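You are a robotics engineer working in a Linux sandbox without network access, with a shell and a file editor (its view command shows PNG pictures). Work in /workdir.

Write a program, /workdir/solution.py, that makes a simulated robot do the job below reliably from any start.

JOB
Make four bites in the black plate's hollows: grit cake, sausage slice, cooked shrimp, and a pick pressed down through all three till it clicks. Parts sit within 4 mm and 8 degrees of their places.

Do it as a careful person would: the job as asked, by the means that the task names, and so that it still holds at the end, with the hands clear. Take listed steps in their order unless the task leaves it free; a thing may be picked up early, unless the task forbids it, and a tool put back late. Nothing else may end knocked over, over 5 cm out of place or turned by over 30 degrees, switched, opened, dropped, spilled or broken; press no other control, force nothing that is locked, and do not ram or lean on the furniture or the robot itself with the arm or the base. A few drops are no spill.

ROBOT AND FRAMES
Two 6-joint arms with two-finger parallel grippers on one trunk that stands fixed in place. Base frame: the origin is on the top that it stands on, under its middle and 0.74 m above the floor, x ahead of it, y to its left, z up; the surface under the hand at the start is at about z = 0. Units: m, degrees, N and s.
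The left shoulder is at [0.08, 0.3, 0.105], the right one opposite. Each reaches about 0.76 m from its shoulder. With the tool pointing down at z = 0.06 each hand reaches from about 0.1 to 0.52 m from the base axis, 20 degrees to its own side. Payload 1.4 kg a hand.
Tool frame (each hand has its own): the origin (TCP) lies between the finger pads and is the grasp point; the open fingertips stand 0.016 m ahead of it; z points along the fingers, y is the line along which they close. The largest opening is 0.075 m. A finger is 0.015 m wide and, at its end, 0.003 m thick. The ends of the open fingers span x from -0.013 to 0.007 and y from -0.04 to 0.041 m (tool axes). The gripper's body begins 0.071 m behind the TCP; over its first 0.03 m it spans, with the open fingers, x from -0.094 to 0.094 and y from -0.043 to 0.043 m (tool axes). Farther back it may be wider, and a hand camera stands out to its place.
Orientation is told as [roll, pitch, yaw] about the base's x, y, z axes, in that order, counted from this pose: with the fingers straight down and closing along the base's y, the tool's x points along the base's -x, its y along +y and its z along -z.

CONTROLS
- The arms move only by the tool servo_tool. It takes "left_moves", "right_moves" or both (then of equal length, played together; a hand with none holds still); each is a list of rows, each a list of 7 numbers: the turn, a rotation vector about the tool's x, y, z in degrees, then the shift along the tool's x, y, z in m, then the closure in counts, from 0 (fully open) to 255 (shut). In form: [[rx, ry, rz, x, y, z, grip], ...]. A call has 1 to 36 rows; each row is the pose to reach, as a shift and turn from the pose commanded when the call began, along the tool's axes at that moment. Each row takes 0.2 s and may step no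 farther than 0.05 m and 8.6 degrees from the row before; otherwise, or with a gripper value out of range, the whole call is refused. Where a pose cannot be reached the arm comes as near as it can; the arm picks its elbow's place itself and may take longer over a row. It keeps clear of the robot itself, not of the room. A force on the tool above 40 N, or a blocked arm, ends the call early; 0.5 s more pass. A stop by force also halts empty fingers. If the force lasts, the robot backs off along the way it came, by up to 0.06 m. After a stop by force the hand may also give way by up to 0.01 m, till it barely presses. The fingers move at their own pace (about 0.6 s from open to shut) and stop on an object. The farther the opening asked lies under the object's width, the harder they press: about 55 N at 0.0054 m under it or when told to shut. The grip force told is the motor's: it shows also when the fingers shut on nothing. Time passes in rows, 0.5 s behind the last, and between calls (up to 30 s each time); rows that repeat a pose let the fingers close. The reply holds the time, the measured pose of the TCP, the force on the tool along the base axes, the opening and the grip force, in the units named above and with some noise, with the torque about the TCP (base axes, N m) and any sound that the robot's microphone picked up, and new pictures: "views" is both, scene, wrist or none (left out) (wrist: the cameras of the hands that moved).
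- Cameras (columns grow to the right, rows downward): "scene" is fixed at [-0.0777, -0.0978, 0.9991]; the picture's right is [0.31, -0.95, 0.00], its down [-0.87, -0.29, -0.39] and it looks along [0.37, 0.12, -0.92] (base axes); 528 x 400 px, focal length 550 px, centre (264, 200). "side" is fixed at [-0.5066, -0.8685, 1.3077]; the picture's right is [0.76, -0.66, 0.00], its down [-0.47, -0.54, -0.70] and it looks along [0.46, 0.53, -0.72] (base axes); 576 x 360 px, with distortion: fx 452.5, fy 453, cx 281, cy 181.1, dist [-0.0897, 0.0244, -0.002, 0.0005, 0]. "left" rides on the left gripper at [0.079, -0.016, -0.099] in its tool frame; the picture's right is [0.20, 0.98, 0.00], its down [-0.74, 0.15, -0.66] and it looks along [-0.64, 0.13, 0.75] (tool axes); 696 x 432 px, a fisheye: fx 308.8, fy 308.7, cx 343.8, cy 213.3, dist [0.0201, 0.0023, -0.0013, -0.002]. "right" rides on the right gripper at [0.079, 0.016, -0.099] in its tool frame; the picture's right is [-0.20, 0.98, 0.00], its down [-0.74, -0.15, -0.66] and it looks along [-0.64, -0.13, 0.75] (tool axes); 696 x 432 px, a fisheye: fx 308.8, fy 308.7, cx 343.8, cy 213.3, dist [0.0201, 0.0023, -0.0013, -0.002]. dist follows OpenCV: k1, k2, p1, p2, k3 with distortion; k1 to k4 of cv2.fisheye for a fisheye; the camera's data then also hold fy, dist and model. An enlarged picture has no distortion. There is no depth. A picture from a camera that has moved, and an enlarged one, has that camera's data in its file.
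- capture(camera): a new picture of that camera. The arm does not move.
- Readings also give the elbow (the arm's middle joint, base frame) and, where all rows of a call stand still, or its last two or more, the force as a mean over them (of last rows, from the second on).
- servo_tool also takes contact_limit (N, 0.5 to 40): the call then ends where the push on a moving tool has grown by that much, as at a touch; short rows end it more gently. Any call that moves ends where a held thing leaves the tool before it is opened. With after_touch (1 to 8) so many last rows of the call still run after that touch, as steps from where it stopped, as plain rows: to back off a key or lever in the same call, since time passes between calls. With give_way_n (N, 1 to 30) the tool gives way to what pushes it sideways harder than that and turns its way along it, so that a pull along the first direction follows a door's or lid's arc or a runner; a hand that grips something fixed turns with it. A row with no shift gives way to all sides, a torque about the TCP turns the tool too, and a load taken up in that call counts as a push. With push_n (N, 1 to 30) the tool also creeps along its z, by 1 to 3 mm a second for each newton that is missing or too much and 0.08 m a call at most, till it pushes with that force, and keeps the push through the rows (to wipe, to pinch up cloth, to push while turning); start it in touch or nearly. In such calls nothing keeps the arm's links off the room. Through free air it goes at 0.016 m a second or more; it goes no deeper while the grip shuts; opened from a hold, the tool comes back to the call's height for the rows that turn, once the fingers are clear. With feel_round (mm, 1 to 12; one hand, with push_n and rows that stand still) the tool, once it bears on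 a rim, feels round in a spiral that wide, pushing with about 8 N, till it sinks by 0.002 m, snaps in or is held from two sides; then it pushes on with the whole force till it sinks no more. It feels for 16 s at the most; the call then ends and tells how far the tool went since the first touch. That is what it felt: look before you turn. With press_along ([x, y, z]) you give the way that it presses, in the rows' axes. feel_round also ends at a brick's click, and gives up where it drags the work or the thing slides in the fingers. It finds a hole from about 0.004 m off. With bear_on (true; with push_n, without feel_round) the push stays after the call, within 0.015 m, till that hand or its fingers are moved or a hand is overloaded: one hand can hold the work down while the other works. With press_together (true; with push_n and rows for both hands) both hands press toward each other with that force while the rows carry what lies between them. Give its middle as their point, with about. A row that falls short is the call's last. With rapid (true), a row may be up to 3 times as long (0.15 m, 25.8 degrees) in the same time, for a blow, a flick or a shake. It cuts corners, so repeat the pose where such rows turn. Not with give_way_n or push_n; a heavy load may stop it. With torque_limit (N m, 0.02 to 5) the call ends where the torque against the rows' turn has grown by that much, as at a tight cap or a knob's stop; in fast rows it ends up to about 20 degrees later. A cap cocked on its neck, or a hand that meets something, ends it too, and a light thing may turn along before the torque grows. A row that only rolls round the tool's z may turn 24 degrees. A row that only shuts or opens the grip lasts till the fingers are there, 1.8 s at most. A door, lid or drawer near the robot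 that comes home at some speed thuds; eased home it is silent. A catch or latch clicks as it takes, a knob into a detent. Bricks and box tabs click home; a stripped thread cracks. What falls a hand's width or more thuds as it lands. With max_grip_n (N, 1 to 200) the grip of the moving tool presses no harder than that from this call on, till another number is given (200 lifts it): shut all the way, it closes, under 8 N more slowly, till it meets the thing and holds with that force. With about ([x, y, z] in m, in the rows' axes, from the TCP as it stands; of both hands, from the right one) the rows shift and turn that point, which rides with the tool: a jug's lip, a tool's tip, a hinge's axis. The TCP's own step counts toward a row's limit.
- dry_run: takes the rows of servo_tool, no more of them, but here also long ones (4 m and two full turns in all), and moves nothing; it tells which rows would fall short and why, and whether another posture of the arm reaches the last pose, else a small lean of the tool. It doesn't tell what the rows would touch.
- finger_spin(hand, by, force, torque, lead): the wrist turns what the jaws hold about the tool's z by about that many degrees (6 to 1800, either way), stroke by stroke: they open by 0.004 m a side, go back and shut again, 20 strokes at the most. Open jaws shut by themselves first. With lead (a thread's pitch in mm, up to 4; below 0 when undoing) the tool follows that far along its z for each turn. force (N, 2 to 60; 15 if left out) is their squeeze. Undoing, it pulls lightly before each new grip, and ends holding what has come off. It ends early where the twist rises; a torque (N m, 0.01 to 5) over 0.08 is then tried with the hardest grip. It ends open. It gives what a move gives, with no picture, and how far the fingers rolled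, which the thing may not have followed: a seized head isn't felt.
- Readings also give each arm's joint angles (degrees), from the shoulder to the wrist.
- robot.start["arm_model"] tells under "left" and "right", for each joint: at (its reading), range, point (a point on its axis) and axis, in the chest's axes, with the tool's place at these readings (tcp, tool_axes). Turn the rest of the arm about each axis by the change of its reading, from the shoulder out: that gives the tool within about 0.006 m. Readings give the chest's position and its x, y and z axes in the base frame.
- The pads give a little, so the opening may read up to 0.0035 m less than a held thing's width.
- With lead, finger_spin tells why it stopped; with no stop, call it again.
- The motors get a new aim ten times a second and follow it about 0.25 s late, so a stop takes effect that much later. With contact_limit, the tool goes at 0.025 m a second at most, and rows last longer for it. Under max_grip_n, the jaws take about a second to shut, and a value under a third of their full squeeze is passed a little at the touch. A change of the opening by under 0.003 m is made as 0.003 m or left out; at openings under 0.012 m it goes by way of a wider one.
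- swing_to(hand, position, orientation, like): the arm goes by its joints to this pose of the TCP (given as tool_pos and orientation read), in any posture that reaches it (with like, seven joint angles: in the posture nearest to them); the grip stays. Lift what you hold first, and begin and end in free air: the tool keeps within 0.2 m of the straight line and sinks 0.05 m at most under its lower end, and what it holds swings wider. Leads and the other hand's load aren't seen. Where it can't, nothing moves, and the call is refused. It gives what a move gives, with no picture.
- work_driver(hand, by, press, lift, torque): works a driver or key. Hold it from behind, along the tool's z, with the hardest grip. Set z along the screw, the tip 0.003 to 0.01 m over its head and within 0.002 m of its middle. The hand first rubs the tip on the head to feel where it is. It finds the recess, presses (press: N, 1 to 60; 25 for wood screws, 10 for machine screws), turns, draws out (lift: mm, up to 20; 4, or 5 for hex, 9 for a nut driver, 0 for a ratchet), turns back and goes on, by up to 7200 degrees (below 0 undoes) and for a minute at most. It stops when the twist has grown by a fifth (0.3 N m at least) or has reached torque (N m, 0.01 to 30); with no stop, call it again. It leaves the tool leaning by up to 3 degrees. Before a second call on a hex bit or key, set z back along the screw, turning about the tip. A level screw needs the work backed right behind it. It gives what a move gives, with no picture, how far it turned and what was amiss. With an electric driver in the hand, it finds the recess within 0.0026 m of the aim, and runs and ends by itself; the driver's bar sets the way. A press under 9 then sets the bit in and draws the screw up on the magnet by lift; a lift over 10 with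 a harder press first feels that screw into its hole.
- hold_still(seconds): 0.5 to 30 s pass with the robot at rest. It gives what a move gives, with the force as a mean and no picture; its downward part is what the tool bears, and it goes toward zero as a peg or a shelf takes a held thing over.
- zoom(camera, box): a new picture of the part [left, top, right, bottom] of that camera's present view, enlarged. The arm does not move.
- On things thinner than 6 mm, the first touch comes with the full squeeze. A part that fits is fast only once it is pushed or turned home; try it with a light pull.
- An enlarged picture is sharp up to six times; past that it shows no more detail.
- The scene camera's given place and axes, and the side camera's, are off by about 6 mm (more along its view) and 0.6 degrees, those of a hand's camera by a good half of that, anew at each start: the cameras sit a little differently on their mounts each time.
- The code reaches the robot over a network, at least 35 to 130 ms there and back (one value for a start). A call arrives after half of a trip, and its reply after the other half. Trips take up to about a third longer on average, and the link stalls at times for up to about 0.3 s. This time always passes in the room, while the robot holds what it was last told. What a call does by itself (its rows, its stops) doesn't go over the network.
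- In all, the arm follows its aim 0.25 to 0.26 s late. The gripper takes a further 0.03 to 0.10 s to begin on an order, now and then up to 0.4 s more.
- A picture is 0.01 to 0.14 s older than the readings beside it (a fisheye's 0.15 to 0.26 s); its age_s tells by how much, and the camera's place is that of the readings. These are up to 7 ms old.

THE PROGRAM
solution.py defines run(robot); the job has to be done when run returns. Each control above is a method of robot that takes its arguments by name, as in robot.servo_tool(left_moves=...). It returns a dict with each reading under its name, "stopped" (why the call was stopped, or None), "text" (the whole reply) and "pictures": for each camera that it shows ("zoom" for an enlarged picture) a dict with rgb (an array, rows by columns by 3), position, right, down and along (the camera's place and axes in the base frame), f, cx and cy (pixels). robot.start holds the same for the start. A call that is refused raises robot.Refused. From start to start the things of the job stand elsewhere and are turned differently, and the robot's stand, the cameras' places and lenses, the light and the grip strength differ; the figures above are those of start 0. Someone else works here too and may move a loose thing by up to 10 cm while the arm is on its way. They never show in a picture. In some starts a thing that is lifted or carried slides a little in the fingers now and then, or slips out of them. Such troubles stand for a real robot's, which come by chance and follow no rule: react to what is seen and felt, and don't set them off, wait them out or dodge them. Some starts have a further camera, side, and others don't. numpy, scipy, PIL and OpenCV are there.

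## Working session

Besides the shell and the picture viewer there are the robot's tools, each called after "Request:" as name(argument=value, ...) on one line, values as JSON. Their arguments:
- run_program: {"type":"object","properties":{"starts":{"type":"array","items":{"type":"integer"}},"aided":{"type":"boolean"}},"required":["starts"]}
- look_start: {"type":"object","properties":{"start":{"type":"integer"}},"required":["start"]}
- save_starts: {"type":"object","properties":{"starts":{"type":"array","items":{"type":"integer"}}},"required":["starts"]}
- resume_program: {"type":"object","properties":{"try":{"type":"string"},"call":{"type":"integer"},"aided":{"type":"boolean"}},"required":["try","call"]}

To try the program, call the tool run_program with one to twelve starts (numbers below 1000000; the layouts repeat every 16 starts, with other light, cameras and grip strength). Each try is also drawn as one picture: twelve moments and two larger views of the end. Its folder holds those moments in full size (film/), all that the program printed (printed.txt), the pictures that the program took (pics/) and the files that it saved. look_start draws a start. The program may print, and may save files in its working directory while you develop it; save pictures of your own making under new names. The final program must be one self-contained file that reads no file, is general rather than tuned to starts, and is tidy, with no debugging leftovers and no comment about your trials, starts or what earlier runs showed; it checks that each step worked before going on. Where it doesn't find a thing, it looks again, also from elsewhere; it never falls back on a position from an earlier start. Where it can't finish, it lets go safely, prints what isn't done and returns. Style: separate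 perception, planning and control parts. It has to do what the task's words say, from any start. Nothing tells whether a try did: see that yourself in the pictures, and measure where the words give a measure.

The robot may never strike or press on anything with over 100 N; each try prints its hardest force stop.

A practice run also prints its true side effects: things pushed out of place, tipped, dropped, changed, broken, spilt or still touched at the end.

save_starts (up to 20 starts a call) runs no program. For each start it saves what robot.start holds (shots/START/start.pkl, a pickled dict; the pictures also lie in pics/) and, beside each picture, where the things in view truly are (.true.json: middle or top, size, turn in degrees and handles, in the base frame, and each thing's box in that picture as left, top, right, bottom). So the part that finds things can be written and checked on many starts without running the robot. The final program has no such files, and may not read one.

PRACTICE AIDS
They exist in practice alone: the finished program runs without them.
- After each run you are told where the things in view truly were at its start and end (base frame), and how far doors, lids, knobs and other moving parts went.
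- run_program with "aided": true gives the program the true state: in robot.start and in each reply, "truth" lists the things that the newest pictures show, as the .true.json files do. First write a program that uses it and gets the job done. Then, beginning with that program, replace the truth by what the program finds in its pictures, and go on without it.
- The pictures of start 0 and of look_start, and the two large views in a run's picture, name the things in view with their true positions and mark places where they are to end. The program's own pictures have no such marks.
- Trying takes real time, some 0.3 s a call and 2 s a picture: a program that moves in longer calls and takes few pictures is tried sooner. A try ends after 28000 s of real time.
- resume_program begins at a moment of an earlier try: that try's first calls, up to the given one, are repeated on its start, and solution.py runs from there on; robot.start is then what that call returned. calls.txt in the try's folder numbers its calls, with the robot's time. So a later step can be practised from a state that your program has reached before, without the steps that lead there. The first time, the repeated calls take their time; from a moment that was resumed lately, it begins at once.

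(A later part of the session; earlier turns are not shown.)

```bash
cd /workdir && cat src/c1_kinematics.py src/c2_room.py src/c4_moves.py; cat dev/build.sh dev/lib.py dev/log.py dev/trace.py dev/show.py
```

```text
# ======================================================================================== planning

HAND_WEIGHT = np.array([-0.03, 0, -0.1])  # where it acts, in tool axes
SAG = np.array([0, 1.6, -0.7, 6.5, 9.8, 0]) * DEG  # of each joint, for a metre of that weight's lever


class Kinematics:
    """One arm. Its angles are azimuth, shoulder, elbow, wrist pitch, wrist yaw and roll.

    forward and inverse go by the maker's model, as the readings do; tool and solve add the arm's own errors.
    """

    def __init__(self, model, chest):
        moving = np.ptp(model["range"], axis=1) > 0
        points = np.array(model["point"])[moving] + chest
        axes = np.array(model["axis"])[moving]
        tool = frame(np.add(model["tcp"], chest), turn(turn_vector(np.transpose(model["tool_axes"]))))
        wrist = points[5] + axes[5] * ((points[4] - points[5]) @ axes[5])
        self.base = points[0] * [1, 1, 0]
        self.shoulder = np.linalg.norm((points[1] - self.base)[:2]), points[1, 2]
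        self.links = np.linalg.norm(np.diff([*points[1:4], wrist], axis=0), axis=1)
        self.hand = tool[:3, :3].T @ (origin(tool) - wrist)
        self.set_errors(USUAL_ERRORS[:6], USUAL_ERRORS[6:12])
        angles = self.inverse(tool)
        signs = np.sign(np.sum(self.jacobian(angles)[3:].T * axes, axis=1))
        travel = (np.array(model["range"]).T - model["at"])[:, moving] * DEG
        self.low, self.high = np.sort(angles + signs * travel, axis=0)

    @staticmethod
    def bearings(azimuth):
        cos, sin = np.cos(azimuth), np.sin(azimuth)
        return np.stack([cos, sin, 0 * cos], -1), np.stack([-sin, cos, 0 * cos], -1)

    def chain(self, angles):
        """The tool's pose, the joints (shoulder, elbow, forearm's end, wrist) and the wrist's outward side."""
        out, across = self.bearings(angles[..., 0])
        joints = [self.base + self.shoulder[0] * out + self.shoulder[1] * UP]
        for index, length in enumerate(self.links):
            pitch = angles[..., 1:index + 2].sum(-1, keepdims=True)
            along = np.sin(pitch) * out + np.cos(pitch) * UP
            joints.append(joints[-1] + length * along)
        normal = np.cos(pitch) * out - np.sin(pitch) * UP
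        yaw, roll = angles[..., 4:5], angles[..., 5:6]
        z = np.cos(yaw) * along + np.sin(yaw) * across
        x = np.cos(roll) * normal - np.sin(roll) * np.cross(z, normal)
        axes = np.stack([x, np.cross(z, x), z], -1)
        return frame(joints[-1] + axes @ self.hand, axes), joints, -normal

    def forward(self, angles):
        return self.chain(angles)[0]

    def inverse(self, tool):
        """The angles for tool poses; NaN where the arm is too short."""
        x, y, z = (tool[..., :3, index] for index in range(3))
        wrist = origin(tool) - tool[..., :3, :3] @ self.hand - self.base
        azimuth = np.arctan2(wrist[..., 1], wrist[..., 0])
        out, across = self.bearings(azimuth)
        pitch = np.arctan2(np.sum(z * out, -1), z[..., 2]) % (2 * np.pi)
        upper, fore, last = self.links
        reach = np.sum(wrist * out, -1) - last * np.sin(pitch) - self.shoulder[0]
        rise = wrist[..., 2] - last * np.cos(pitch) - self.shoulder[1]
        cosine = (reach ** 2 + rise ** 2 - upper ** 2 - fore ** 2) / (2 * upper * fore)
        elbow = np.arccos(np.where(abs(cosine) < 1, cosine, np.nan))
        shoulder = np.arctan2(reach, rise) - np.arctan2(fore * np.sin(elbow), upper + fore * cosine)
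        normal = np.cos(pitch)[..., None] * out - np.sin(pitch)[..., None] * UP
        return np.stack([azimuth, shoulder, elbow, pitch - shoulder - elbow, np.arcsin(np.sum(z * across, -1)),
                         np.arctan2(np.sum(normal * y, -1), np.sum(normal * x, -1))], -1)

    def jacobian(self, angles):
        return difference(self.forward(angles + 1e-5 * np.eye(6)), self.forward(angles)).T / 1e-5

    def set_errors(self, offsets, foot_step):
        self.offsets, self.stand = offsets, nudged(frame(self.base), foot_step) @ frame(-self.base)

    def sag(self, angles):
        tool, joints, outward = self.chain(angles)
        weight, across = origin(tool @ frame(HAND_WEIGHT)), self.bearings(angles[..., 0])[1]
        levers = [np.sum(np.cross(joint - weight, UP) * axis, -1) for joint, axis in zip(joints, [across] * 3 + [outward])]
        return SAG * np.stack([0 * levers[0], *levers, 0 * levers[0]], -1)

    def true(self, read):
        return read + self.offsets + self.sag(read)

    def tool(self, read):
        """Where the tool truly is at these readings."""
        return self.stand @ self.forward(self.true(read))

    def solve(self, tool):
        """The readings at which the tool is truly at this pose."""
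        read = self.inverse(inverse(self.stand) @ tool) - self.offsets
        return read - self.sag(read)

    def margin(self, angles):
        """How far the nearest joint is from its end; negative out of reach."""
        return np.nan_to_num(np.minimum(angles - self.low, self.high - angles).min(-1), nan=-1.0)


Prism = namedtuple("Prism", "pose half corner")

# Balls that stand in for the left hand: x, y, z in tool axes, radius, wanted clearance. A finger's y counts from its pad.
FINGER_BALLS = np.array([
    [0.004, 0.002, 0.014, 0.002, 0.002], [-0.005, 0.002, 0.014, 0.002, 0.002], [0.003, 0.004, 0.003, 0.004, 0.008],
    [-0.016, 0.004, 0.002, 0.004, 0.008], [0.0, 0.006, -0.018, 0.007, 0.015], [-0.03, 0.006, -0.02, 0.007, 0.015],
    [-0.005, 0.012, -0.04, 0.012, 0.02], [-0.028, 0.011, -0.04, 0.011, 0.02], [-0.05, 0.01, -0.04, 0.011, 0.02],
    [-0.01, 0.026, -0.065, 0.018, 0.025], [-0.044, 0.026, -0.065, 0.018, 0.025], [-0.078, 0.026, -0.065, 0.018, 0.025],
    [-0.078, 0.004, -0.064, 0.016, 0.025]])
BODY_BALLS = np.array([
    [-0.044, 0, -0.09, 0.048, 0.025], [-0.044, 0, -0.14, 0.035, 0.025], [-0.044, 0, -0.18, 0.04, 0.025],
    [0.015, 0, -0.115, 0.015, 0.025], [0.05, -0.005, -0.11, 0.016, 0.025], [0.088, -0.016, -0.108, 0.02, 0.025]])
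CLUTTER_HEIGHT = 0.12
LEAST_ROOM = 0.2
JOINT_MARGIN = 3 * DEG


def block(pose, length, width, height, corner=0.0):
    """A box with rounded upright edges that stands on pose."""
    return Prism(pose @ frame([0, 0, height / 2]), np.array([length, width, height]) / 2, corner)


def post(pose, radius, height):
    return block(pose, 2 * radius, 2 * radius, height, radius)


def upright_distance(flat, upright):
    return np.hypot(np.maximum(flat, 0), np.maximum(upright, 0)) + np.minimum(np.maximum(flat, upright), 0)


def robot_prisms(arms, own=None):
    """The mast, both arms' feet and, but for the one that moves, the arms as they are parked."""
    feet = [level(apply(arm.stand, arm.base) * [1, 1, 0]) for arm in arms]
    mast = level(np.mean([origin(foot) - arm.base for arm, foot in zip(arms, feet)], axis=0))
    prisms = [post(mast, 0.055, 0.05), post(mast, 0.04, 0.11), post(mast @ frame(axes=turn([0, -15 * DEG, 0])), 0.03, 0.8)]
    for arm, foot in zip(arms, feet):
        prisms += [block(foot, 0.072, 0.2, 0.006), post(foot, 0.04, 0.11)]
        if arm is not own:
            prisms += [post(shifted(foot, 0.05 * UP), 0.055, 0.1), post(shifted(foot, 0.15 * UP), 0.11, 0.3)]
    return prisms


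def prism_distance(prisms, points):
    """From points to the nearest prism."""
    nearest = np.inf
    for pose, half, corner in prisms:
        beyond = abs(apply(inverse(pose), points)) - half
        flat = upright_distance(beyond[..., 0] + corner, beyond[..., 1] + corner) - corner
        nearest = np.minimum(nearest, upright_distance(flat, beyond[..., 2]))
    return nearest


class Space:
    """What one arm must keep clear of. clutter is a top view of the distance to things that are no part of the job."""

    def __init__(self, kinematics, prisms, clutter=None):
        self.kinematics, self.prisms, self.clutter = kinematics, prisms, clutter

    def balls(self, angles, opening, load):
        """Centres for each posture, radii and wanted clearances; then shoulder and elbow."""
        tool, joints, outward = self.kinematics.chain(self.kinematics.true(angles))
        finger = FINGER_BALLS + [0, opening / 2, 0, 0, 0]
        body = BODY_BALLS * [1, np.sign(self.kinematics.base[1]), 1, 1, 1]
        hand = np.vstack([finger, finger * [1, -1, 1, 1, 1], body, *load])
        _, elbow, fore, wrist = joints
        arm = np.stack([wrist + 0.062 * outward, fore, *np.linspace(fore, elbow, 5)[1:]], -2)
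        sizes = np.vstack([hand[:, 3:], np.tile([0.043, 0.025], (arm.shape[-2], 1))])
        centres = apply(self.kinematics.stand, np.concatenate([apply(tool, hand[:, :3]), arm], -2))
        return centres, sizes[:, 0], sizes[:, 1], apply(self.kinematics.stand, joints[:2])

    def rate(self, angles, opening, load=()):
        """For each posture the room at its tightest spot (1 is ample) and a cost for being near things."""
        room, cost = np.full(len(angles), -1.0), np.full(len(angles), np.inf)
        within = self.kinematics.margin(angles) > JOINT_MARGIN
        if within.any():
            centres, radii, wanted, (shoulder, elbow) = self.balls(angles[within], opening, load)
            distance = np.minimum(prism_distance(self.prisms, centres), centres[..., 2])
            upper, from_shoulder = (elbow - shoulder)[:, None], centres[:, :-4] - shoulder[:, None]
            share = np.clip(np.sum(from_shoulder * upper, -1) / np.sum(upper ** 2, -1), 0, 1)
            to_upper_arm = np.linalg.norm(from_shoulder - share[..., None] * upper, axis=-1) - 0.036
            distance[:, :-4] = np.minimum(distance[:, :-4], to_upper_arm)
            room[within] = ((distance - radii) / wanted).min(-1)
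            cost[within] = 4 * np.clip(1 - room[within], 0, None) ** 2
            if self.clutter is not None:
                aside = sample(self.clutter, TopView.cells(centres), 1.0)
                free = upright_distance(aside, centres[..., 2] - CLUTTER_HEIGHT) - radii
                cost[within] += np.clip((0.02 - free.min(-1)) / 0.05, 0, 2)
        return room, cost


def parked(kinematics):
    """The arm folded up high and turned to its own side."""
    return np.array([100 * np.sign(kinematics.base[1]), -20, 90, 70, 0, 0]) * DEG


def lookout(kinematics, azimuth):
    """A posture from which the hand's camera looks down on the table; azimuth counts towards the arm's own side."""
    side = np.sign(kinematics.base[1])
    return np.array([azimuth * side, -20 * DEG, 95 * DEG, 95 * DEG, 0, 90 * DEG * side])


def raised(kinematics, angles, height):
    """A posture with the tool higher up, leaning outward as far as the joints ask."""
    tool = kinematics.tool(angles)
    _, across = kinematics.bearings(angles[0])
    steps = np.array([np.r_[height * UP, -lean * DEG * across] for lean in range(0, 60, 5)])
    postures = kinematics.solve(nudged(tool, steps))
    return postures[kinematics.margin(postures) > 2 * JOINT_MARGIN][:1]


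def plan_route(space, start, goal, opening, load=()):
    """Postures that lead from start to goal by straight lines in the joints, or None."""
    kinematics = space.kinematics
    ends = np.array([start, goal])
    postures = [ends] + [raised(kinematics, end, height) for end in ends for height in (0.035, 0.07, 0.13)]
    postures += [[[azimuth, -15 * DEG, elbow * DEG, 70 * DEG, 0, roll]] for elbow in (85, 105)
                 for azimuth, roll in (*ends[:, [0, 5]], ends[:, [0, 5]].mean(0))]
    postures = np.vstack(postures)
    least = min(LEAST_ROOM, space.rate(ends, opening, load)[0].clip(-0.9).min() - 0.05)
    costs = np.zeros((len(postures),) * 2)
    for first, second in itertools.combinations(range(len(postures)), 2):
        span = np.linalg.norm((postures[second] - postures[first]) * [1, 1, 1, 0.6, 0.5, 0.4])
        line = np.linspace(postures[first], postures[second], 4 + int(span / 0.06))[1:-1]
        room, cost = space.rate(line, opening, load)
        if room.min() > least:
            costs[first, second] = 0.1 + span + cost.max() + cost.mean()
        if second == 1 and room.min() > 1 and cost.max() == 0:
            return ends
    _, before = dijkstra(costs, directed=False, indices=1, return_predecessors=True)
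    if before[0] < 0:
        return None
    route = [0]
    while route[-1] != 1:
        route.append(before[route[-1]])
    return postures[route]


LEANS = np.array([-35, -28, -20, -10, 0, 7, 15, 22, 29, 35, 40, 44, 48]) * DEG
SPINS = np.arange(0, 360, 10) * DEG
SHRIMP_MIDDLE = np.array([0.0008, 0.0019, 0])
SHRIMP_PINCH = 65 * DEG  # the line along which it is closed on best
PLAY_TO_TAKE, PLAY_TO_LEAVE = 0.018, 0.012  # of the open fingers
NO_WAY = 100.0

# An arm takes a part with the tool at grip, in the part's frame; it goes to a hollow, or first to a spot on the table.
Move = namedtuple("Move", "cost arm part grip hollow spot")


def grips(kind):
    """The tool's poses on a part, for each lean and spin."""
    axes = turn(np.outer(SPINS, UP)) @ turn(np.outer(-LEANS, [0, 1, 0]))[:, None] @ FINGERS_DOWN
    lowest = (axes @ (FINGER * [1, 0, 1] - PAD_POINT).T)[..., 2, :].min(-1)
    return frame(np.multiply.outer(kind.clearance - lowest, UP) - axes @ PAD_POINT + SHRIMP_MIDDLE * (kind is SHRIMP), axes)


def grip_costs(kind):
    costs = ((LEANS[:, None] - kind.lean) / (30 * DEG)) ** 2 + 0 * SPINS
    if kind is SHRIMP:
        askew = abs(wrap(2 * (SPINS + 90 * DEG - SHRIMP_PINCH))) / 2
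        costs += np.where(askew < 26 * DEG, (askew / (25 * DEG)) ** 2, np.inf)
    return costs


def hover(tool, kind):
    """Above this pose of the tool, and so far on that the camera sees past a held part."""
    ahead = unit(np.cross(tool[..., :3, 1], UP))
    lean = np.sum(ahead * tool[..., :3, 2], -1, keepdims=True)
    return shifted(tool, kind.lift * UP + np.clip(0.012 - 0.06 * lean, 0, None) * ahead)


def posture_costs(space, tools, kind, play):
    """What it costs to have the hand at these poses and above them: nearness to things and to the arm's limits."""
    total = 0
    for poses in (tools, hover(tools, kind)):
        angles = space.kinematics.solve(poses).reshape(-1, 6)
        room, cost = space.rate(angles, kind.width + play)
        ease = np.minimum(space.kinematics.margin(angles), 0.6 * np.nan_to_num(angles[:, 2] - 5 * DEG))
        cost += np.clip(1 - ease / (15 * DEG), 0, None) ** 2 + 0.5 * angles[:, 4] ** 2 + 0.02 * angles[:, 5] ** 2
        total = total + np.where((room > LEAST_ROOM) & (ease > 5 * DEG), cost, np.inf)
    return total.reshape(tools.shape[:-2])


def best_grip(kind, taking, leaving):
    """The cheapest grip that serves at both ends, and its cost. A round part may be left at any spin."""
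    costs = grip_costs(kind) + taking + (leaving if kind is SHRIMP else leaving.min(1, keepdims=True))
    return min(costs.min(), NO_WAY), grips(kind)[np.unravel_index(costs.argmin(), costs.shape)]


def choose_move(world, arms, kind, hollows, busy=None):
    """The next part for one of these hollows, chosen so that the other hollows can be served as well."""
    parts = [part for part in world.loose if part.kind is kind]
    lacking = world.lacking(kind)[:len(parts)]
    strays = [part for part in parts if world.on_plate(part)]
    if strays:
        parts, lacking = strays[:1], [min(hollows, key=lambda hollow: apart(world.site(hollow), strays[0].pose))]
    moves = {}
    for arm in arms:
        space = world.space(arm.kinematics, *strays[:1])
        leaving = [posture_costs(space, world.goal(kind, hollow) @ grips(kind), kind, PLAY_TO_LEAVE) for hollow in lacking]
        for row, part in enumerate(parts):
            taking = posture_costs(world.space(arm.kinematics, part), part.pose @ grips(kind), kind, PLAY_TO_TAKE)
            for column, hollow in enumerate(lacking):
                cost, grip = best_grip(kind, taking, leaving[column])
                if (row, column) not in moves or cost < moves[row, column].cost:
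                    moves[row, column] = Move(cost, arm, part, grip, hollow, None)
    costs = np.array([moves[pair].cost for pair in sorted(moves)]).reshape(len(parts), len(lacking))
    paired = [moves[pair] for pair in zip(*linear_sum_assignment(costs))]
    return min((move for move in paired if move.hollow in hollows), default=None,
               key=lambda move: move.cost + (move.arm is not busy))


def choose_relay(world, arms, move):
    """Where no grip takes a part to its hollow: the best move to a spot from which one does."""
    part, kind = move.part, move.part.kind
    spaces = [world.space(arm.kinematics, part) for arm in arms]

    def tables(pose, play):
        return [posture_costs(space, pose @ grips(kind), kind, play) for space in spaces]

    taking, leaving = tables(part.pose, PLAY_TO_TAKE), tables(world.goal(kind, move.hollow), PLAY_TO_LEAVE)
    best = move
    for spot in [origin(part.pose), *world.spots]:
        between = tables(level(spot), PLAY_TO_TAKE)
        for steps in range(0, len(SPINS), 2 if kind is SHRIMP else len(SPINS)):
            turned = np.roll(between, -steps, axis=2)
            onward = min(best_grip(kind, *ends)[0] for ends in zip(turned, leaving))
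            for arm, *ends in zip(arms, taking, turned):
                cost, grip = best_grip(kind, *ends)
                if cost + onward < best.cost:
                    best = Move(cost + onward, arm, part, grip, None, level(spot, SPINS[steps]))
    return best


def choose_release(space, kind, goal, in_hand):
    """The goal, spun to suit the arm if the part is round; None if the arm cannot leave it there."""
    goals = goal @ level([0, 0, 0], SPINS[:1] if kind is SHRIMP else SPINS)
    costs = posture_costs(space, goals @ inverse(in_hand), kind, PLAY_TO_LEAVE)
    return goals[costs.argmin()] if np.isfinite(costs.min()) else None


def sits_well(seen, meant, site):
    """Whether a part lies safely within the job's limits, and so that a pick will pass."""
    return apart(seen.pose, site) < 0.0028 and apart(seen.pose, meant.pose) < 0.0022 and (
        abs(wrap(heading(seen.pose) - heading(meant.pose))) < 5 * DEG)


def load_balls(kind, in_hand):
    """Balls that stand in for a held part."""
    radius = min(kind.radius, kind.height / 2)
    heights = np.linspace(radius, kind.height - radius, int(np.ceil(kind.height / radius / 2)))
    centres = np.unique(np.vstack([ring(kind.radius - radius, height, 8) for height in heights]), axis=0)
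    return [[*centre, radius, 0.012] for centre in apply(in_hand, centres)]


def calibration_postures(space, plate, count=7):
    """Postures, as unlike each other as may be, from which the hand's camera sees much of the plate."""
    kinematics, chance = space.kinematics, np.random.default_rng(0)
    along, distance, lean, side, spin = chance.uniform(
        [-0.12, 0.08, -10 * DEG, -20 * DEG, -90 * DEG], [0.12, 0.16, 30 * DEG, 20 * DEG, 90 * DEG], (400, 5)).T
    points = apply(plate, np.outer(along, [1, 0, 0]) + PLATE_SIZE[2] * UP)
    azimuth = np.arctan2(*(points - kinematics.base).T[1::-1])
    axes = Rotation.from_euler("ZYX", np.column_stack([azimuth, -lean, side])).as_matrix() @ turn(np.outer(spin, UP)) @ FINGERS_DOWN
    postures = kinematics.solve(frame(points - distance[:, None] * axes[:, :, 2], axes))
    postures = postures[(space.rate(postures, FULL_OPENING)[0] > 1) & (postures[:, 2] > 25 * DEG)]
    if len(postures) < count:
        return postures
    scaled = postures / postures.std(0)
    chosen = [np.linalg.norm(scaled - scaled.mean(0), axis=1).argmin()]
    while len(chosen) < count:
        chosen.append(np.linalg.norm(scaled[:, None] - scaled[chosen], axis=2).min(1).argmax())
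    return postures[sorted(chosen, key=lambda index: postures[index, 5])]
#!/bin/bash
# usage: build.sh [tail files]
cd /workdir; cat src/a_geometry.py src/a2_things.py src/b1_view.py src/b0_shapes.py src/b[2-9]*.py src/c*.py src/d*.py "$@" > ${OUT:-solution.py}
import sys,os; sys.path.insert(0,'/workdir/dev')
import u,pickle,json,glob,time
from u import wr,tile,shot,truth
for f in ['a_geometry','a2_things','b1_view','b0_shapes']+sorted(os.path.basename(f)[:-3] for p in('b[2-9]*','c*','d*') for f in glob.glob(f'/workdir/src/{p}.py')):
    exec(compile(open(f'/workdir/src/{f}.py').read(),f,'exec'))
def kind_of(t): return {'grit cake':CAKE,'sausage slice':SAUSAGE,'cooked shrimp':SHRIMP,'bamboo pick':PICK}.get(t['name'])
def plate_of(T):
    pl=[t for t in T if 'plate' in t['name']][0];return level([*pl['centre'][:2],0],(pl['yaw']%180-180)*DEG)


# ---- dev
import pickle, time, os, traceback
np.set_printoptions(suppress=True, linewidth=200, precision=3)
LOG = []
class Spy:
    def __init__(s, robot):
        s.r = robot; s.start = robot.start; s.Refused = robot.Refused; s.clock = 0; s.truth = robot.start.get('truth'); s.n = 0; s.last = robot.start
    def __getattr__(s, name):
        f = getattr(s.r, name)
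        def call(**k):
            r = f(**k); s.n += 1; s.clock = r.get('clock', s.clock); s.last = r
            if r.get('truth'): s.truth = r['truth']
            x = [x for x in r['text'].split('\n') if not x.startswith(('left_', 'right_', 'chest', 'clock', 'taken')) and 'joints allow' not in x and 'times;' not in x]
            if (x or r['stopped']) and name != 'dry_run': print('  !!', s.n, s.clock, name, x, r['stopped'])
            return r
        return call
def save(): pickle.dump(LOG, open('log.pkl', 'wb'))


# ---- dev trace
_KN={'grit cake':CAKE,'sausage slice':SAUSAGE,'cooked shrimp':SHRIMP,'bamboo pick':PICK}
_U=np.array([1e3,1e3,1e3,1/DEG,1/DEG,1/DEG]);_G={}
def _f(x,n=1): return '['+' '.join('%.*f'%(n,v) for v in np.ravel(x))+']'
def P(*a):
    open('trace.txt','a').write('%d %.0f '%(_G['r'].n,_G['r'].clock)+' '.join(map(str,a))+'\n')
def _keep(tag,view,**k):
    LOG.append(dict(tag=tag,n=_G['r'].n,pose=view.pose,hidden=np.packbits(view.hidden),truth=_G['r'].truth,**k))
def _wrapf(name,after):
    f=globals()[name]
    def g(*a,**k):
        r=f(*a,**k);after(r,*a,**k);return r
    globals()[name]=g
def _wrapm(cls,name,after=None,before=None):
    f=getattr(cls,name)
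    def g(*a,**k):
        if before: before(*a,**k)
        r=f(*a,**k)
        if after: after(r,*a,**k)
        return r
    setattr(cls,name,g)
def _true(kind,pose):
    """truth of the nearest such part relative to the true plate, in my plate frame; and mine"""
    T=_G['r'].truth;W=_G['job'].world
    if not T or W.plate is None: return ''
    for t in T:
        if 'plate' in t['name']: _G['plate']=level([*t['centre'][:2],0],(t['yaw']%180-180)*DEG)
    C=[t for t in T if _KN.get(t['name']) is kind]
    if not C or 'plate' not in _G: return ''
    mine=inverse(W.plate)@pose;loc=[apply(inverse(_G['plate']),[*t['centre'][:2],t['foot_top_z'][0]]) for t in C];i=np.argmin([np.linalg.norm(l-origin(mine)) for l in loc])
    return 'vs true %s tilt %s'%(_f((origin(mine)-loc[i])*1e3),C[i].get('tilt'))+(' yaw %.0f'%(wrap(heading(mine)-C[i]['yaw']*DEG+heading(_G['plate']))/DEG) if kind is SHRIMP else '')
def _mp(r,view,part,reach,*a):
    P('  measure',part.kind.name[:4],_f(origin(r.pose),3),'d',_f((difference(r.pose,part.pose)*_U)[[0,1,2,5]]),'sup %.2f'%r.score,'cand %.2f'%part.score,_true(r.kind,r.pose));_keep('part',view,kind=part.kind.name,prior=part.pose,reach=reach,result=r.pose,score=r.score)
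def _mh(r,view,part,tool):
    P('  held',part.kind.name[:4],'d(tool)',_f(difference(inverse(tool)@r.pose,inverse(tool)@part.pose)*_U),'sup %.2f'%r.score,'tilt %.1f'%(tilt(r.pose)/DEG),_true(r.kind,r.pose));_keep('held',view,kind=part.kind.name,prior=part.pose,tool=tool,result=r.pose,score=r.score)
def _ml(r,view,plate):
    P('  plate d',_f(difference(r.pose,plate)*_U),'sup %.2f'%r.support);_keep('plate',view,prior=plate,result=r.pose)
_wrapf('measure_part',_mp);_wrapf('measure_held',_mh);_wrapf('measure_plate',_ml)
_wrapf('calibrate',lambda r,s,K,m,p,l:P('calib',_f(r[2]),'plate d',_f(difference(r[1],p)*_U),'off',_f(K.offsets/DEG)))
_wrapm(Arm,'settle',lambda r,a,*b,**k:P('  settle',_f(r*_U),'calls',_G['r'].n-_G['n0']),lambda *a,**k:_G.update(n0=_G['r'].n))
_wrapm(Arm,'shut',lambda r,a,f:P('  shut %.4f %.1f N'%(a.opening,a.squeeze)))
_wrapm(Arm,'press',lambda r,a,t,f:P('  press',r,_f(difference(a.tool,t)*_U),'calls',_G['r'].n-_G['n0']),lambda a,t,f:(_G.update(n0=_G['r'].n),P('  before press',_f(difference(a.tool,t)*_U))))
_wrapm(Job,'choose',lambda m,*a:P('MOVE',m.part.kind.name,m.arm.name,_f(origin(m.part.pose),3),'->',m.hollow if m.spot is None else _f(origin(m.spot),3),'cost %.1f lean %.0f'%(m.cost,np.arccos(-m.grip[2,2])/DEG)))
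def _sv(r,j):
    W=j.world;P('survey plate',_f(origin(W.plate),3),'%.1f'%(heading(W.plate)/DEG),'card',_f(origin(W.card),3),[sum(p.kind is k for p in W.loose) for k in KINDS],'spots',len(W.spots))
    cv2.imwrite('clutter%d.png'%_G['r'].n,np.uint8(np.clip(128+W.clutter*2000,0,255)).T[::-1,::-1])
_wrapm(Job,'survey',_sv)
def _ins(r,j,arm,part,h):
    if h is not None and len(j.world.bites[h])>KINDS.index(part.kind): p=j.world.bites[h][-1].pose;P('PLACED',part.kind.name,h,_f(origin(p)*1e3),'%.1f'%((heading(p)-SHRIMP_TURN)/DEG) if part.kind is SHRIMP else '')
    else: P('LEFT LOOSE',part.kind.name,h)
_wrapm(Job,'inspect',_ins)
_wrapm(Job,'__init__',lambda r,j,robot:_G.update(job=j))
_si=Setback.__init__
def _sb(s,m): _si(s,m);P('SETBACK',m)
Setback.__init__=_sb
_run=run
def run(robot):
    _G['r']=r=Spy(robot);t0=time.time()
    try: _run(r)
    except Exception: traceback.print_exc();P(traceback.format_exc())
    finally: save();print('calls',r.n,'clock',r.clock,'real %.0f cpu %.0f'%(time.time()-t0,time.process_time()))
import sys; sys.path.insert(0,"/workdir/dev")
from lib import *
KN={k.name:k for k in KINDS}
def pic_at(run,n):
    fs=sorted(glob.glob(f'{run}/pics/*_zoom.png'),key=lambda f:int(os.path.basename(f).split('_')[0]))
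    k=sum(1 for c in open(run+'/calls.txt').read().split('\n') if c.endswith('zoom') and int(c.split()[0])<=n)
    return u.load(fs[k-1])
def view_of(run,l):
    p=pic_at(run,l['n']);v=View(p,l['pose']);v.hidden=np.unpackbits(l['hidden'])[:v.hidden.size].reshape(v.hidden.shape);v.colours=np.where(v.hidden[...,None],np.nan,v.colours);return v
def shape_of(l): return PLATE_SHAPE if l['tag']=='plate' else (HELD_SHAPES if l['tag']=='held' else SHAPES)[KN[l['kind']]]
def draw(v,shape,poses,size=460,crop=True,Z=2):
    im=np.uint8(np.clip(v.rgb*np.where(v.hidden[...,None],0.6,1.15),0,255));im=cv2.resize(im,None,fx=Z,fy=Z,interpolation=cv2.INTER_CUBIC);A=[]
    for pose,c in zip(poses,[(0,90,255),(0,255,0),(255,0,255)]):
        px=(v.project(apply(pose,shape.edges(v,pose)[0]))+0.5)*Z;A.append(px)
        for q in px: cv2.circle(im,np.int32(q).tolist(),2,c,-1)
    if crop:
        A=np.vstack(A);m=(A.min(0)+A.max(0))/2;h=np.ptp(A,axis=0).max()*0.65+10
        im=cv2.warpAffine(im,np.array([[1,0,h-m[0]],[0,1,h-m[1]]]),(int(2*h),int(2*h)))
    return cv2.resize(im,(size,size),interpolation=cv2.INTER_AREA)
if __name__=='__main__':
    run=glob.glob(f'/workdir/runs/{sys.argv[1]}*')[0];L=pickle.load(open(run+'/log.pkl','rb'));ims=[]
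    for n in map(int,sys.argv[2:]):
        for l in L:
            if l['n']==n and 'result' in l:
                im=draw(view_of(run,l),shape_of(l),[l['prior'],l['result']],crop=l['tag']!='plate');cv2.putText(im,'%d %s'%(n,l['tag']),(5,20),0,0.6,(255,255,255),2);ims.append(im)
    wr('/workdir/tmp/a.png',tile(ims,3))
```

View /workdir/start0/pics/000_scene.png

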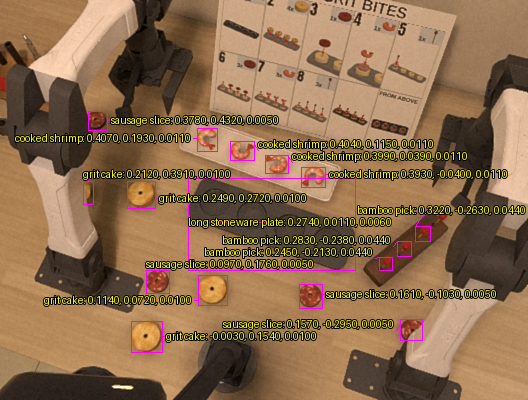

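```bash
cd /workdir && ls runs tmp | head -120; cat dev/u.py; grep -E "held|PLACED|LOOSE|MOVE|SETBACK" runs/020_start0/trace.txt | head -60
```

```text
runs:
002_start1
003_start4
004_start0
005_start0
006_start0
007_start0
008_start0
009_start0
010_start0
013_start16
014_start16
015_start16
015_start17
016_start16
017_start0
017_start1
017_start7
018_start12
018_start15
018_start2
018_start4
019_start15
020_start0
021_start0

tmp:
a.png
b.png
cal1.py
cal2.py
cal2_017_start0.pkl
cal2_017_start1.pkl
cal2_017_start7.pkl
cal2_018_start12.pkl
cal2_018_start15.pkl
cal2_018_start2.pkl
cal2_018_start4.pkl
cal3.py
cal4.py
cal5.py
cal_017_start0.pkl
cal_017_start0.png
cal_017_start1.pkl
cal_017_start1.png
cal_017_start7.pkl
cal_017_start7.png
cal_018_start12.pkl
cal_018_start12.png
cal_018_start15.pkl
cal_018_start15.png
cal_018_start2.pkl
cal_018_start2.png
cal_018_start4.pkl
cal_018_start4.png
calibs.pkl
card.py
card0.pkl
card1.pkl
card10.pkl
card11.pkl
card12.pkl
card13.pkl
card14.pkl
card15.pkl
card2.pkl
card3.pkl
card4.pkl
card5.pkl
card6.pkl
card7.pkl
card8.pkl
card9.pkl
dry.py
dry2.py
fing.pkl
fing.py
fing2.py
fing3.py
fing4.py
fit1.pkl
fit1.py
fit2.py
grid.py
m0.png
m1.png
m2.png
m3.png
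mont.py
o1.txt
o2.txt
ov.py
pk1.py
plan.py
plan2.py
plan3.py
plan4.py
plan5.py
run.py
sh1.py
sh2.py
shr.pkl
sq.py
src_ctx4
t.py
t2.py
tail.py
views.pkl
views.py
import sys; sys.path.insert(0,'/workdir/dev')
from exp_head import *
import json
def load(f):
    p=json.load(open(f[:-4]+'.json'));p={k:(np.array(v) if isinstance(v,list) else v) for k,v in p.items()}
    p['rgb']=cv2.imread(f)[...,::-1].copy();return p
def rect(pic,c,yaw,w,h,z,res):
    u,v=np.meshgrid(np.arange(-w/2,w/2,res),np.arange(h/2,-h/2,-res))
    a=np.radians(yaw);P=np.stack([c[0]+u*np.cos(a)-v*np.sin(a),c[1]+u*np.sin(a)+v*np.cos(a),z+0*u],-1)
    uv=project(pic,P.reshape(-1,3)).reshape(*u.shape,2).astype('f4')-0.5
    return cv2.remap(pic['rgb'],uv[...,0],uv[...,1],cv2.INTER_CUBIC)
def wr(f,im): cv2.imwrite(f,np.ascontiguousarray(im[...,::-1]) if im.ndim==3 else im)
J=[0,1,3,4,5,6]
class Kin:
    def __init__(s,start,h):
        m=start['arm_model'][h];s.q0=np.radians(m['at'])[J];s.pt=np.array(m['point'])[J]+[0,0,0.105];s.ax=np.array(m['axis'])[J];s.ax/=np.linalg.norm(s.ax,axis=1)[:,None]
        s.p0=np.array(m['tcp'])+[0,0,0.105];s.R0=Rot.from_matrix(np.array(m['tool_axes']).T).as_matrix()
    def fk(s,q):
        R=np.eye(3);t=np.zeros(3);Jm=np.zeros((6,6));A=[];P=[]
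        for i in range(6):
            A.append(R@s.ax[i]);P.append(R@s.pt[i]+t)
            Ri=Rot.from_rotvec(s.ax[i]*(q[i]-s.q0[i])).as_matrix()
            t=t+R@(s.pt[i]-Ri@s.pt[i]);R=R@Ri
        p=R@s.p0+t;A=np.array(A)
        return p,R@s.R0,np.vstack([np.cross(A,p-np.array(P)).T,A.T])
    def ik(s,p,R,q):
        q=q.copy()
        for _ in range(20):
            a,b,Jm=s.fk(q);e=np.r_[p-a,Rot.from_matrix(R@b.T).as_rotvec()]
            q+=np.linalg.solve(Jm,e)
            if abs(e).max()<1e-6:break
        return q
import glob
np.set_printoptions(suppress=True,linewidth=200,precision=3)
def truth(s):
    T={}
    for f in glob.glob(f'/workdir/shots/{s}/pics/*.true.json'):
        for t in json.load(open(f))['things']: T[(t['name'],tuple(t['centre']))]=t
    return list(T.values())
def shot(s): return pickle.load(open(f'/workdir/shots/{s}/start.pkl','rb'))
def tile(ims,n):
    H=max(i.shape[0] for i in ims);W=max(i.shape[1] for i in ims);G=np.zeros((-(-len(ims)//n)*H,n*W,3),'u1')
    for k,i in enumerate(ims): G[k//n*H:k//n*H+i.shape[0],k%n*W:k%n*W+i.shape[1]]=i if i.ndim==3 else i[...,None]
    return G
154 107 MOVE grit cake right [0.122 0.068 -0.001] -> 3 cost 0.1 lean 7
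164 133   held grit d(tool) [-5.2 -0.4 5.9 -0.7 -2.4 0.1] sup 0.67 tilt 2.3 vs true [1.7 5.4 -5.4] tilt 0
166 137   held grit d(tool) [-1.1 -0.3 0.9 0.0 -1.4 -0.0] sup 0.66 tilt 1.8 vs true [-3.6 4.3 -5.3] tilt 2
176 154 LEFT LOOSE grit cake 3
176 154 MOVE grit cake right [0.276 -0.110 0.009] -> 3 cost 0.0 lean 7
183 166   held grit d(tool) [-4.7 -0.5 5.7 -0.1 -3.1 0.0] sup 0.68 tilt 2.6 vs true [-2.0 3.2 -4.2] tilt 0
185 167   held grit d(tool) [-1.4 -0.2 1.4 0.0 -0.9 -0.0] sup 0.68 tilt 1.0 vs true [-2.1 4.0 -5.0] tilt 2
193 180 LEFT LOOSE grit cake 3
193 180 MOVE grit cake right [0.276 -0.111 0.008] -> 3 cost 0.0 lean 7
202 195   held grit d(tool) [-4.6 -0.5 5.7 -0.0 -2.4 0.0] sup 0.68 tilt 2.0 vs true [-1.6 2.4 -3.3] tilt 0
204 196   held grit d(tool) [-1.7 -0.2 1.8 0.0 -1.1 -0.0] sup 0.65 tilt 1.0 vs true [-2.9 3.3 -4.0] tilt 2
210 206 LEFT LOOSE grit cake 3
210 206 MOVE grit cake right [0.275 -0.111 0.009] -> 3 cost 0.0 lean 7
217 217   held grit d(tool) [-3.5 -0.7 4.9 -0.1 2.5 0.0] sup 0.66 tilt 2.8 vs true [-1.4 3.1 -2.1] tilt 6
219 219   held grit d(tool) [-1.0 -0.3 1.2 0.2 -0.5 -0.0] sup 0.67 tilt 0.5 vs true [-2.7 4.8 -3.9] tilt 3
227 232 LEFT LOOSE grit cake 3
227 232 MOVE grit cake right [0.277 -0.111 0.008] -> 3 cost 0.0 lean 7
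234 243   held grit d(tool) [-4.3 -0.3 5.7 -0.3 -2.7 0.0] sup 0.68 tilt 2.3 vs true [-2.6 2.3 -3.8] tilt 0
236 245   held grit d(tool) [-1.3 -0.3 1.3 0.0 -0.8 -0.0] sup 0.66 tilt 0.6 vs true [-2.6 3.0 -3.7] tilt 3
243 256 LEFT LOOSE grit cake 3
243 256 MOVE grit cake right [0.276 -0.111 0.008] -> 3 cost 0.0 lean 7
252 271   held grit d(tool) [-4.4 -0.5 5.7 -0.2 -2.4 0.0] sup 0.67 tilt 2.2 vs true [-1.8 2.6 -3.7] tilt 0
254 273   held grit d(tool) [-1.3 -0.2 1.5 0.1 -0.7 -0.0] sup 0.67 tilt 0.3 vs true [-2.2 2.8 -3.1] tilt 3
261 284 LEFT LOOSE grit cake 3
261 284 MOVE grit cake right [0.276 -0.111 0.009] -> 3 cost 0.0 lean 7
269 297   held grit d(tool) [-4.6 -0.4 5.8 -0.2 -2.8 0.0] sup 0.69 tilt 2.4 vs true [-1.8 2.8 -4.3] tilt 0
271 299   held grit d(tool) [-1.2 -0.2 1.4 0.1 -0.6 -0.0] sup 0.71 tilt 0.7 vs true [-2.4 3.8 -4.9] tilt 2
278 310 LEFT LOOSE grit cake 3
278 310 MOVE grit cake right [0.276 -0.111 0.008] -> 3 cost 0.0 lean 7
285 321   held grit d(tool) [-4.2 -0.6 5.2 0.0 -2.3 -0.0] sup 0.66 tilt 2.3 vs true [-1.9 2.5 -3.7] tilt 0
287 323   held grit d(tool) [-1.4 -0.2 1.6 -0.0 -0.9 0.0] sup 0.67 tilt 0.8 vs true [-2.4 3.1 -3.9] tilt 2
297 339 LEFT LOOSE grit cake 3
297 339 MOVE grit cake right [0.275 -0.112 0.009] -> 3 cost 0.0 lean 7
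305 352   held grit d(tool) [-2.8 -0.6 5.1 -0.0 2.8 0.0] sup 0.85 tilt 3.0 vs true [-2.5 2.7 -0.5] tilt 6
307 354   held grit d(tool) [-0.2 -0.1 0.8 -0.3 -0.1 0.0] sup 0.84 tilt 0.5 vs true [-3.1 3.7 -2.7] tilt 3
314 365 LEFT LOOSE grit cake 3
314 365 MOVE grit cake right [0.276 -0.111 0.008] -> 3 cost 0.0 lean 7
321 376   held grit d(tool) [-2.1 -0.5 3.5 -0.5 2.8 0.1] sup 0.88 tilt 3.2 vs true [-1.3 1.7 0.1] tilt 6
323 378   held grit d(tool) [0.1 0.0 0.5 -0.3 -0.0 0.0] sup 0.87 tilt 0.2 vs true [-2.1 1.8 -1.0] tilt 3
330 389 LEFT LOOSE grit cake 3
330 389 MOVE grit cake right [0.277 -0.110 0.008] -> 3 cost 0.0 lean 7
339 404   held grit d(tool) [-4.9 -0.4 6.0 -0.1 -2.6 0.0] sup 0.68 tilt 2.4 vs true [-1.6 3.1 -4.4] tilt 0
341 406   held grit d(tool) [-1.6 -0.3 1.7 -0.0 -1.1 0.0] sup 0.65 tilt 1.3 vs true [-1.8 4.3 -5.1] tilt 2
347 415 LEFT LOOSE grit cake 3
347 415 MOVE grit cake right [0.277 -0.111 0.009] -> 3 cost 0.0 lean 7
357 432   held grit d(tool) [-4.3 -0.5 5.6 -0.2 -2.8 0.0] sup 0.71 tilt 2.4 vs true [-2.0 3.1 -4.1] tilt 0
359 433   held grit d(tool) [-1.3 -0.3 1.3 0.1 -0.7 -0.0] sup 0.68 tilt 0.5 vs true [-2.7 3.8 -4.2] tilt 3
366 445 LEFT LOOSE grit cake 3
366 445 MOVE grit cake right [0.276 -0.111 0.009] -> 3 cost 0.0 lean 7
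373 456   held grit d(tool) [-4.4 -0.4 5.8 -0.1 -2.5 0.0] sup 0.69 tilt 2.3 vs true [-2.0 3.1 -3.6] tilt 0
375 458   held grit d(tool) [-1.2 -0.2 1.2 0.1 -0.8 -0.0] sup 0.68 tilt 0.5 vs true [-2.2 3.4 -2.8] tilt 3
381 467 LEFT LOOSE grit cake 3
381 467 MOVE grit cake right [0.276 -0.110 0.009] -> 3 cost 0.0 lean 7
388 479   held grit d(tool) [-4.6 -0.4 5.9 -0.1 -2.5 0.0] sup 0.70 tilt 2.4 vs true [-1.7 3.0 -3.9] tilt 0
390 480   held grit d(tool) [-1.4 -0.2 1.5 -0.0 -1.1 0.0] sup 0.70 tilt 1.0 vs true [-2.0 3.5 -3.5] tilt 2
397 492 LEFT LOOSE grit cake 3
397 492 MOVE grit cake right [0.276 -0.111 0.009] -> 3 cost 0.0 lean 7
404 503   held grit d(tool) [-4.6 -0.6 5.6 -0.1 -2.6 0.0] sup 0.65 tilt 2.4 vs true [-2.5 2.4 -4.1] tilt 0
406 504   held grit d(tool) [-2.0 -0.4 2.2 -0.0 -1.1 0.0] sup 0.64 tilt 0.6 vs true [-3.4 4.3 -4.3] tilt 3
412 513 LEFT LOOSE grit cake 3
```

```bash
cd /workdir && OMP_NUM_THREADS=1 python dev/show.py 020 164 166 217 305 307 321 && echo ok
```

```text
ok
```

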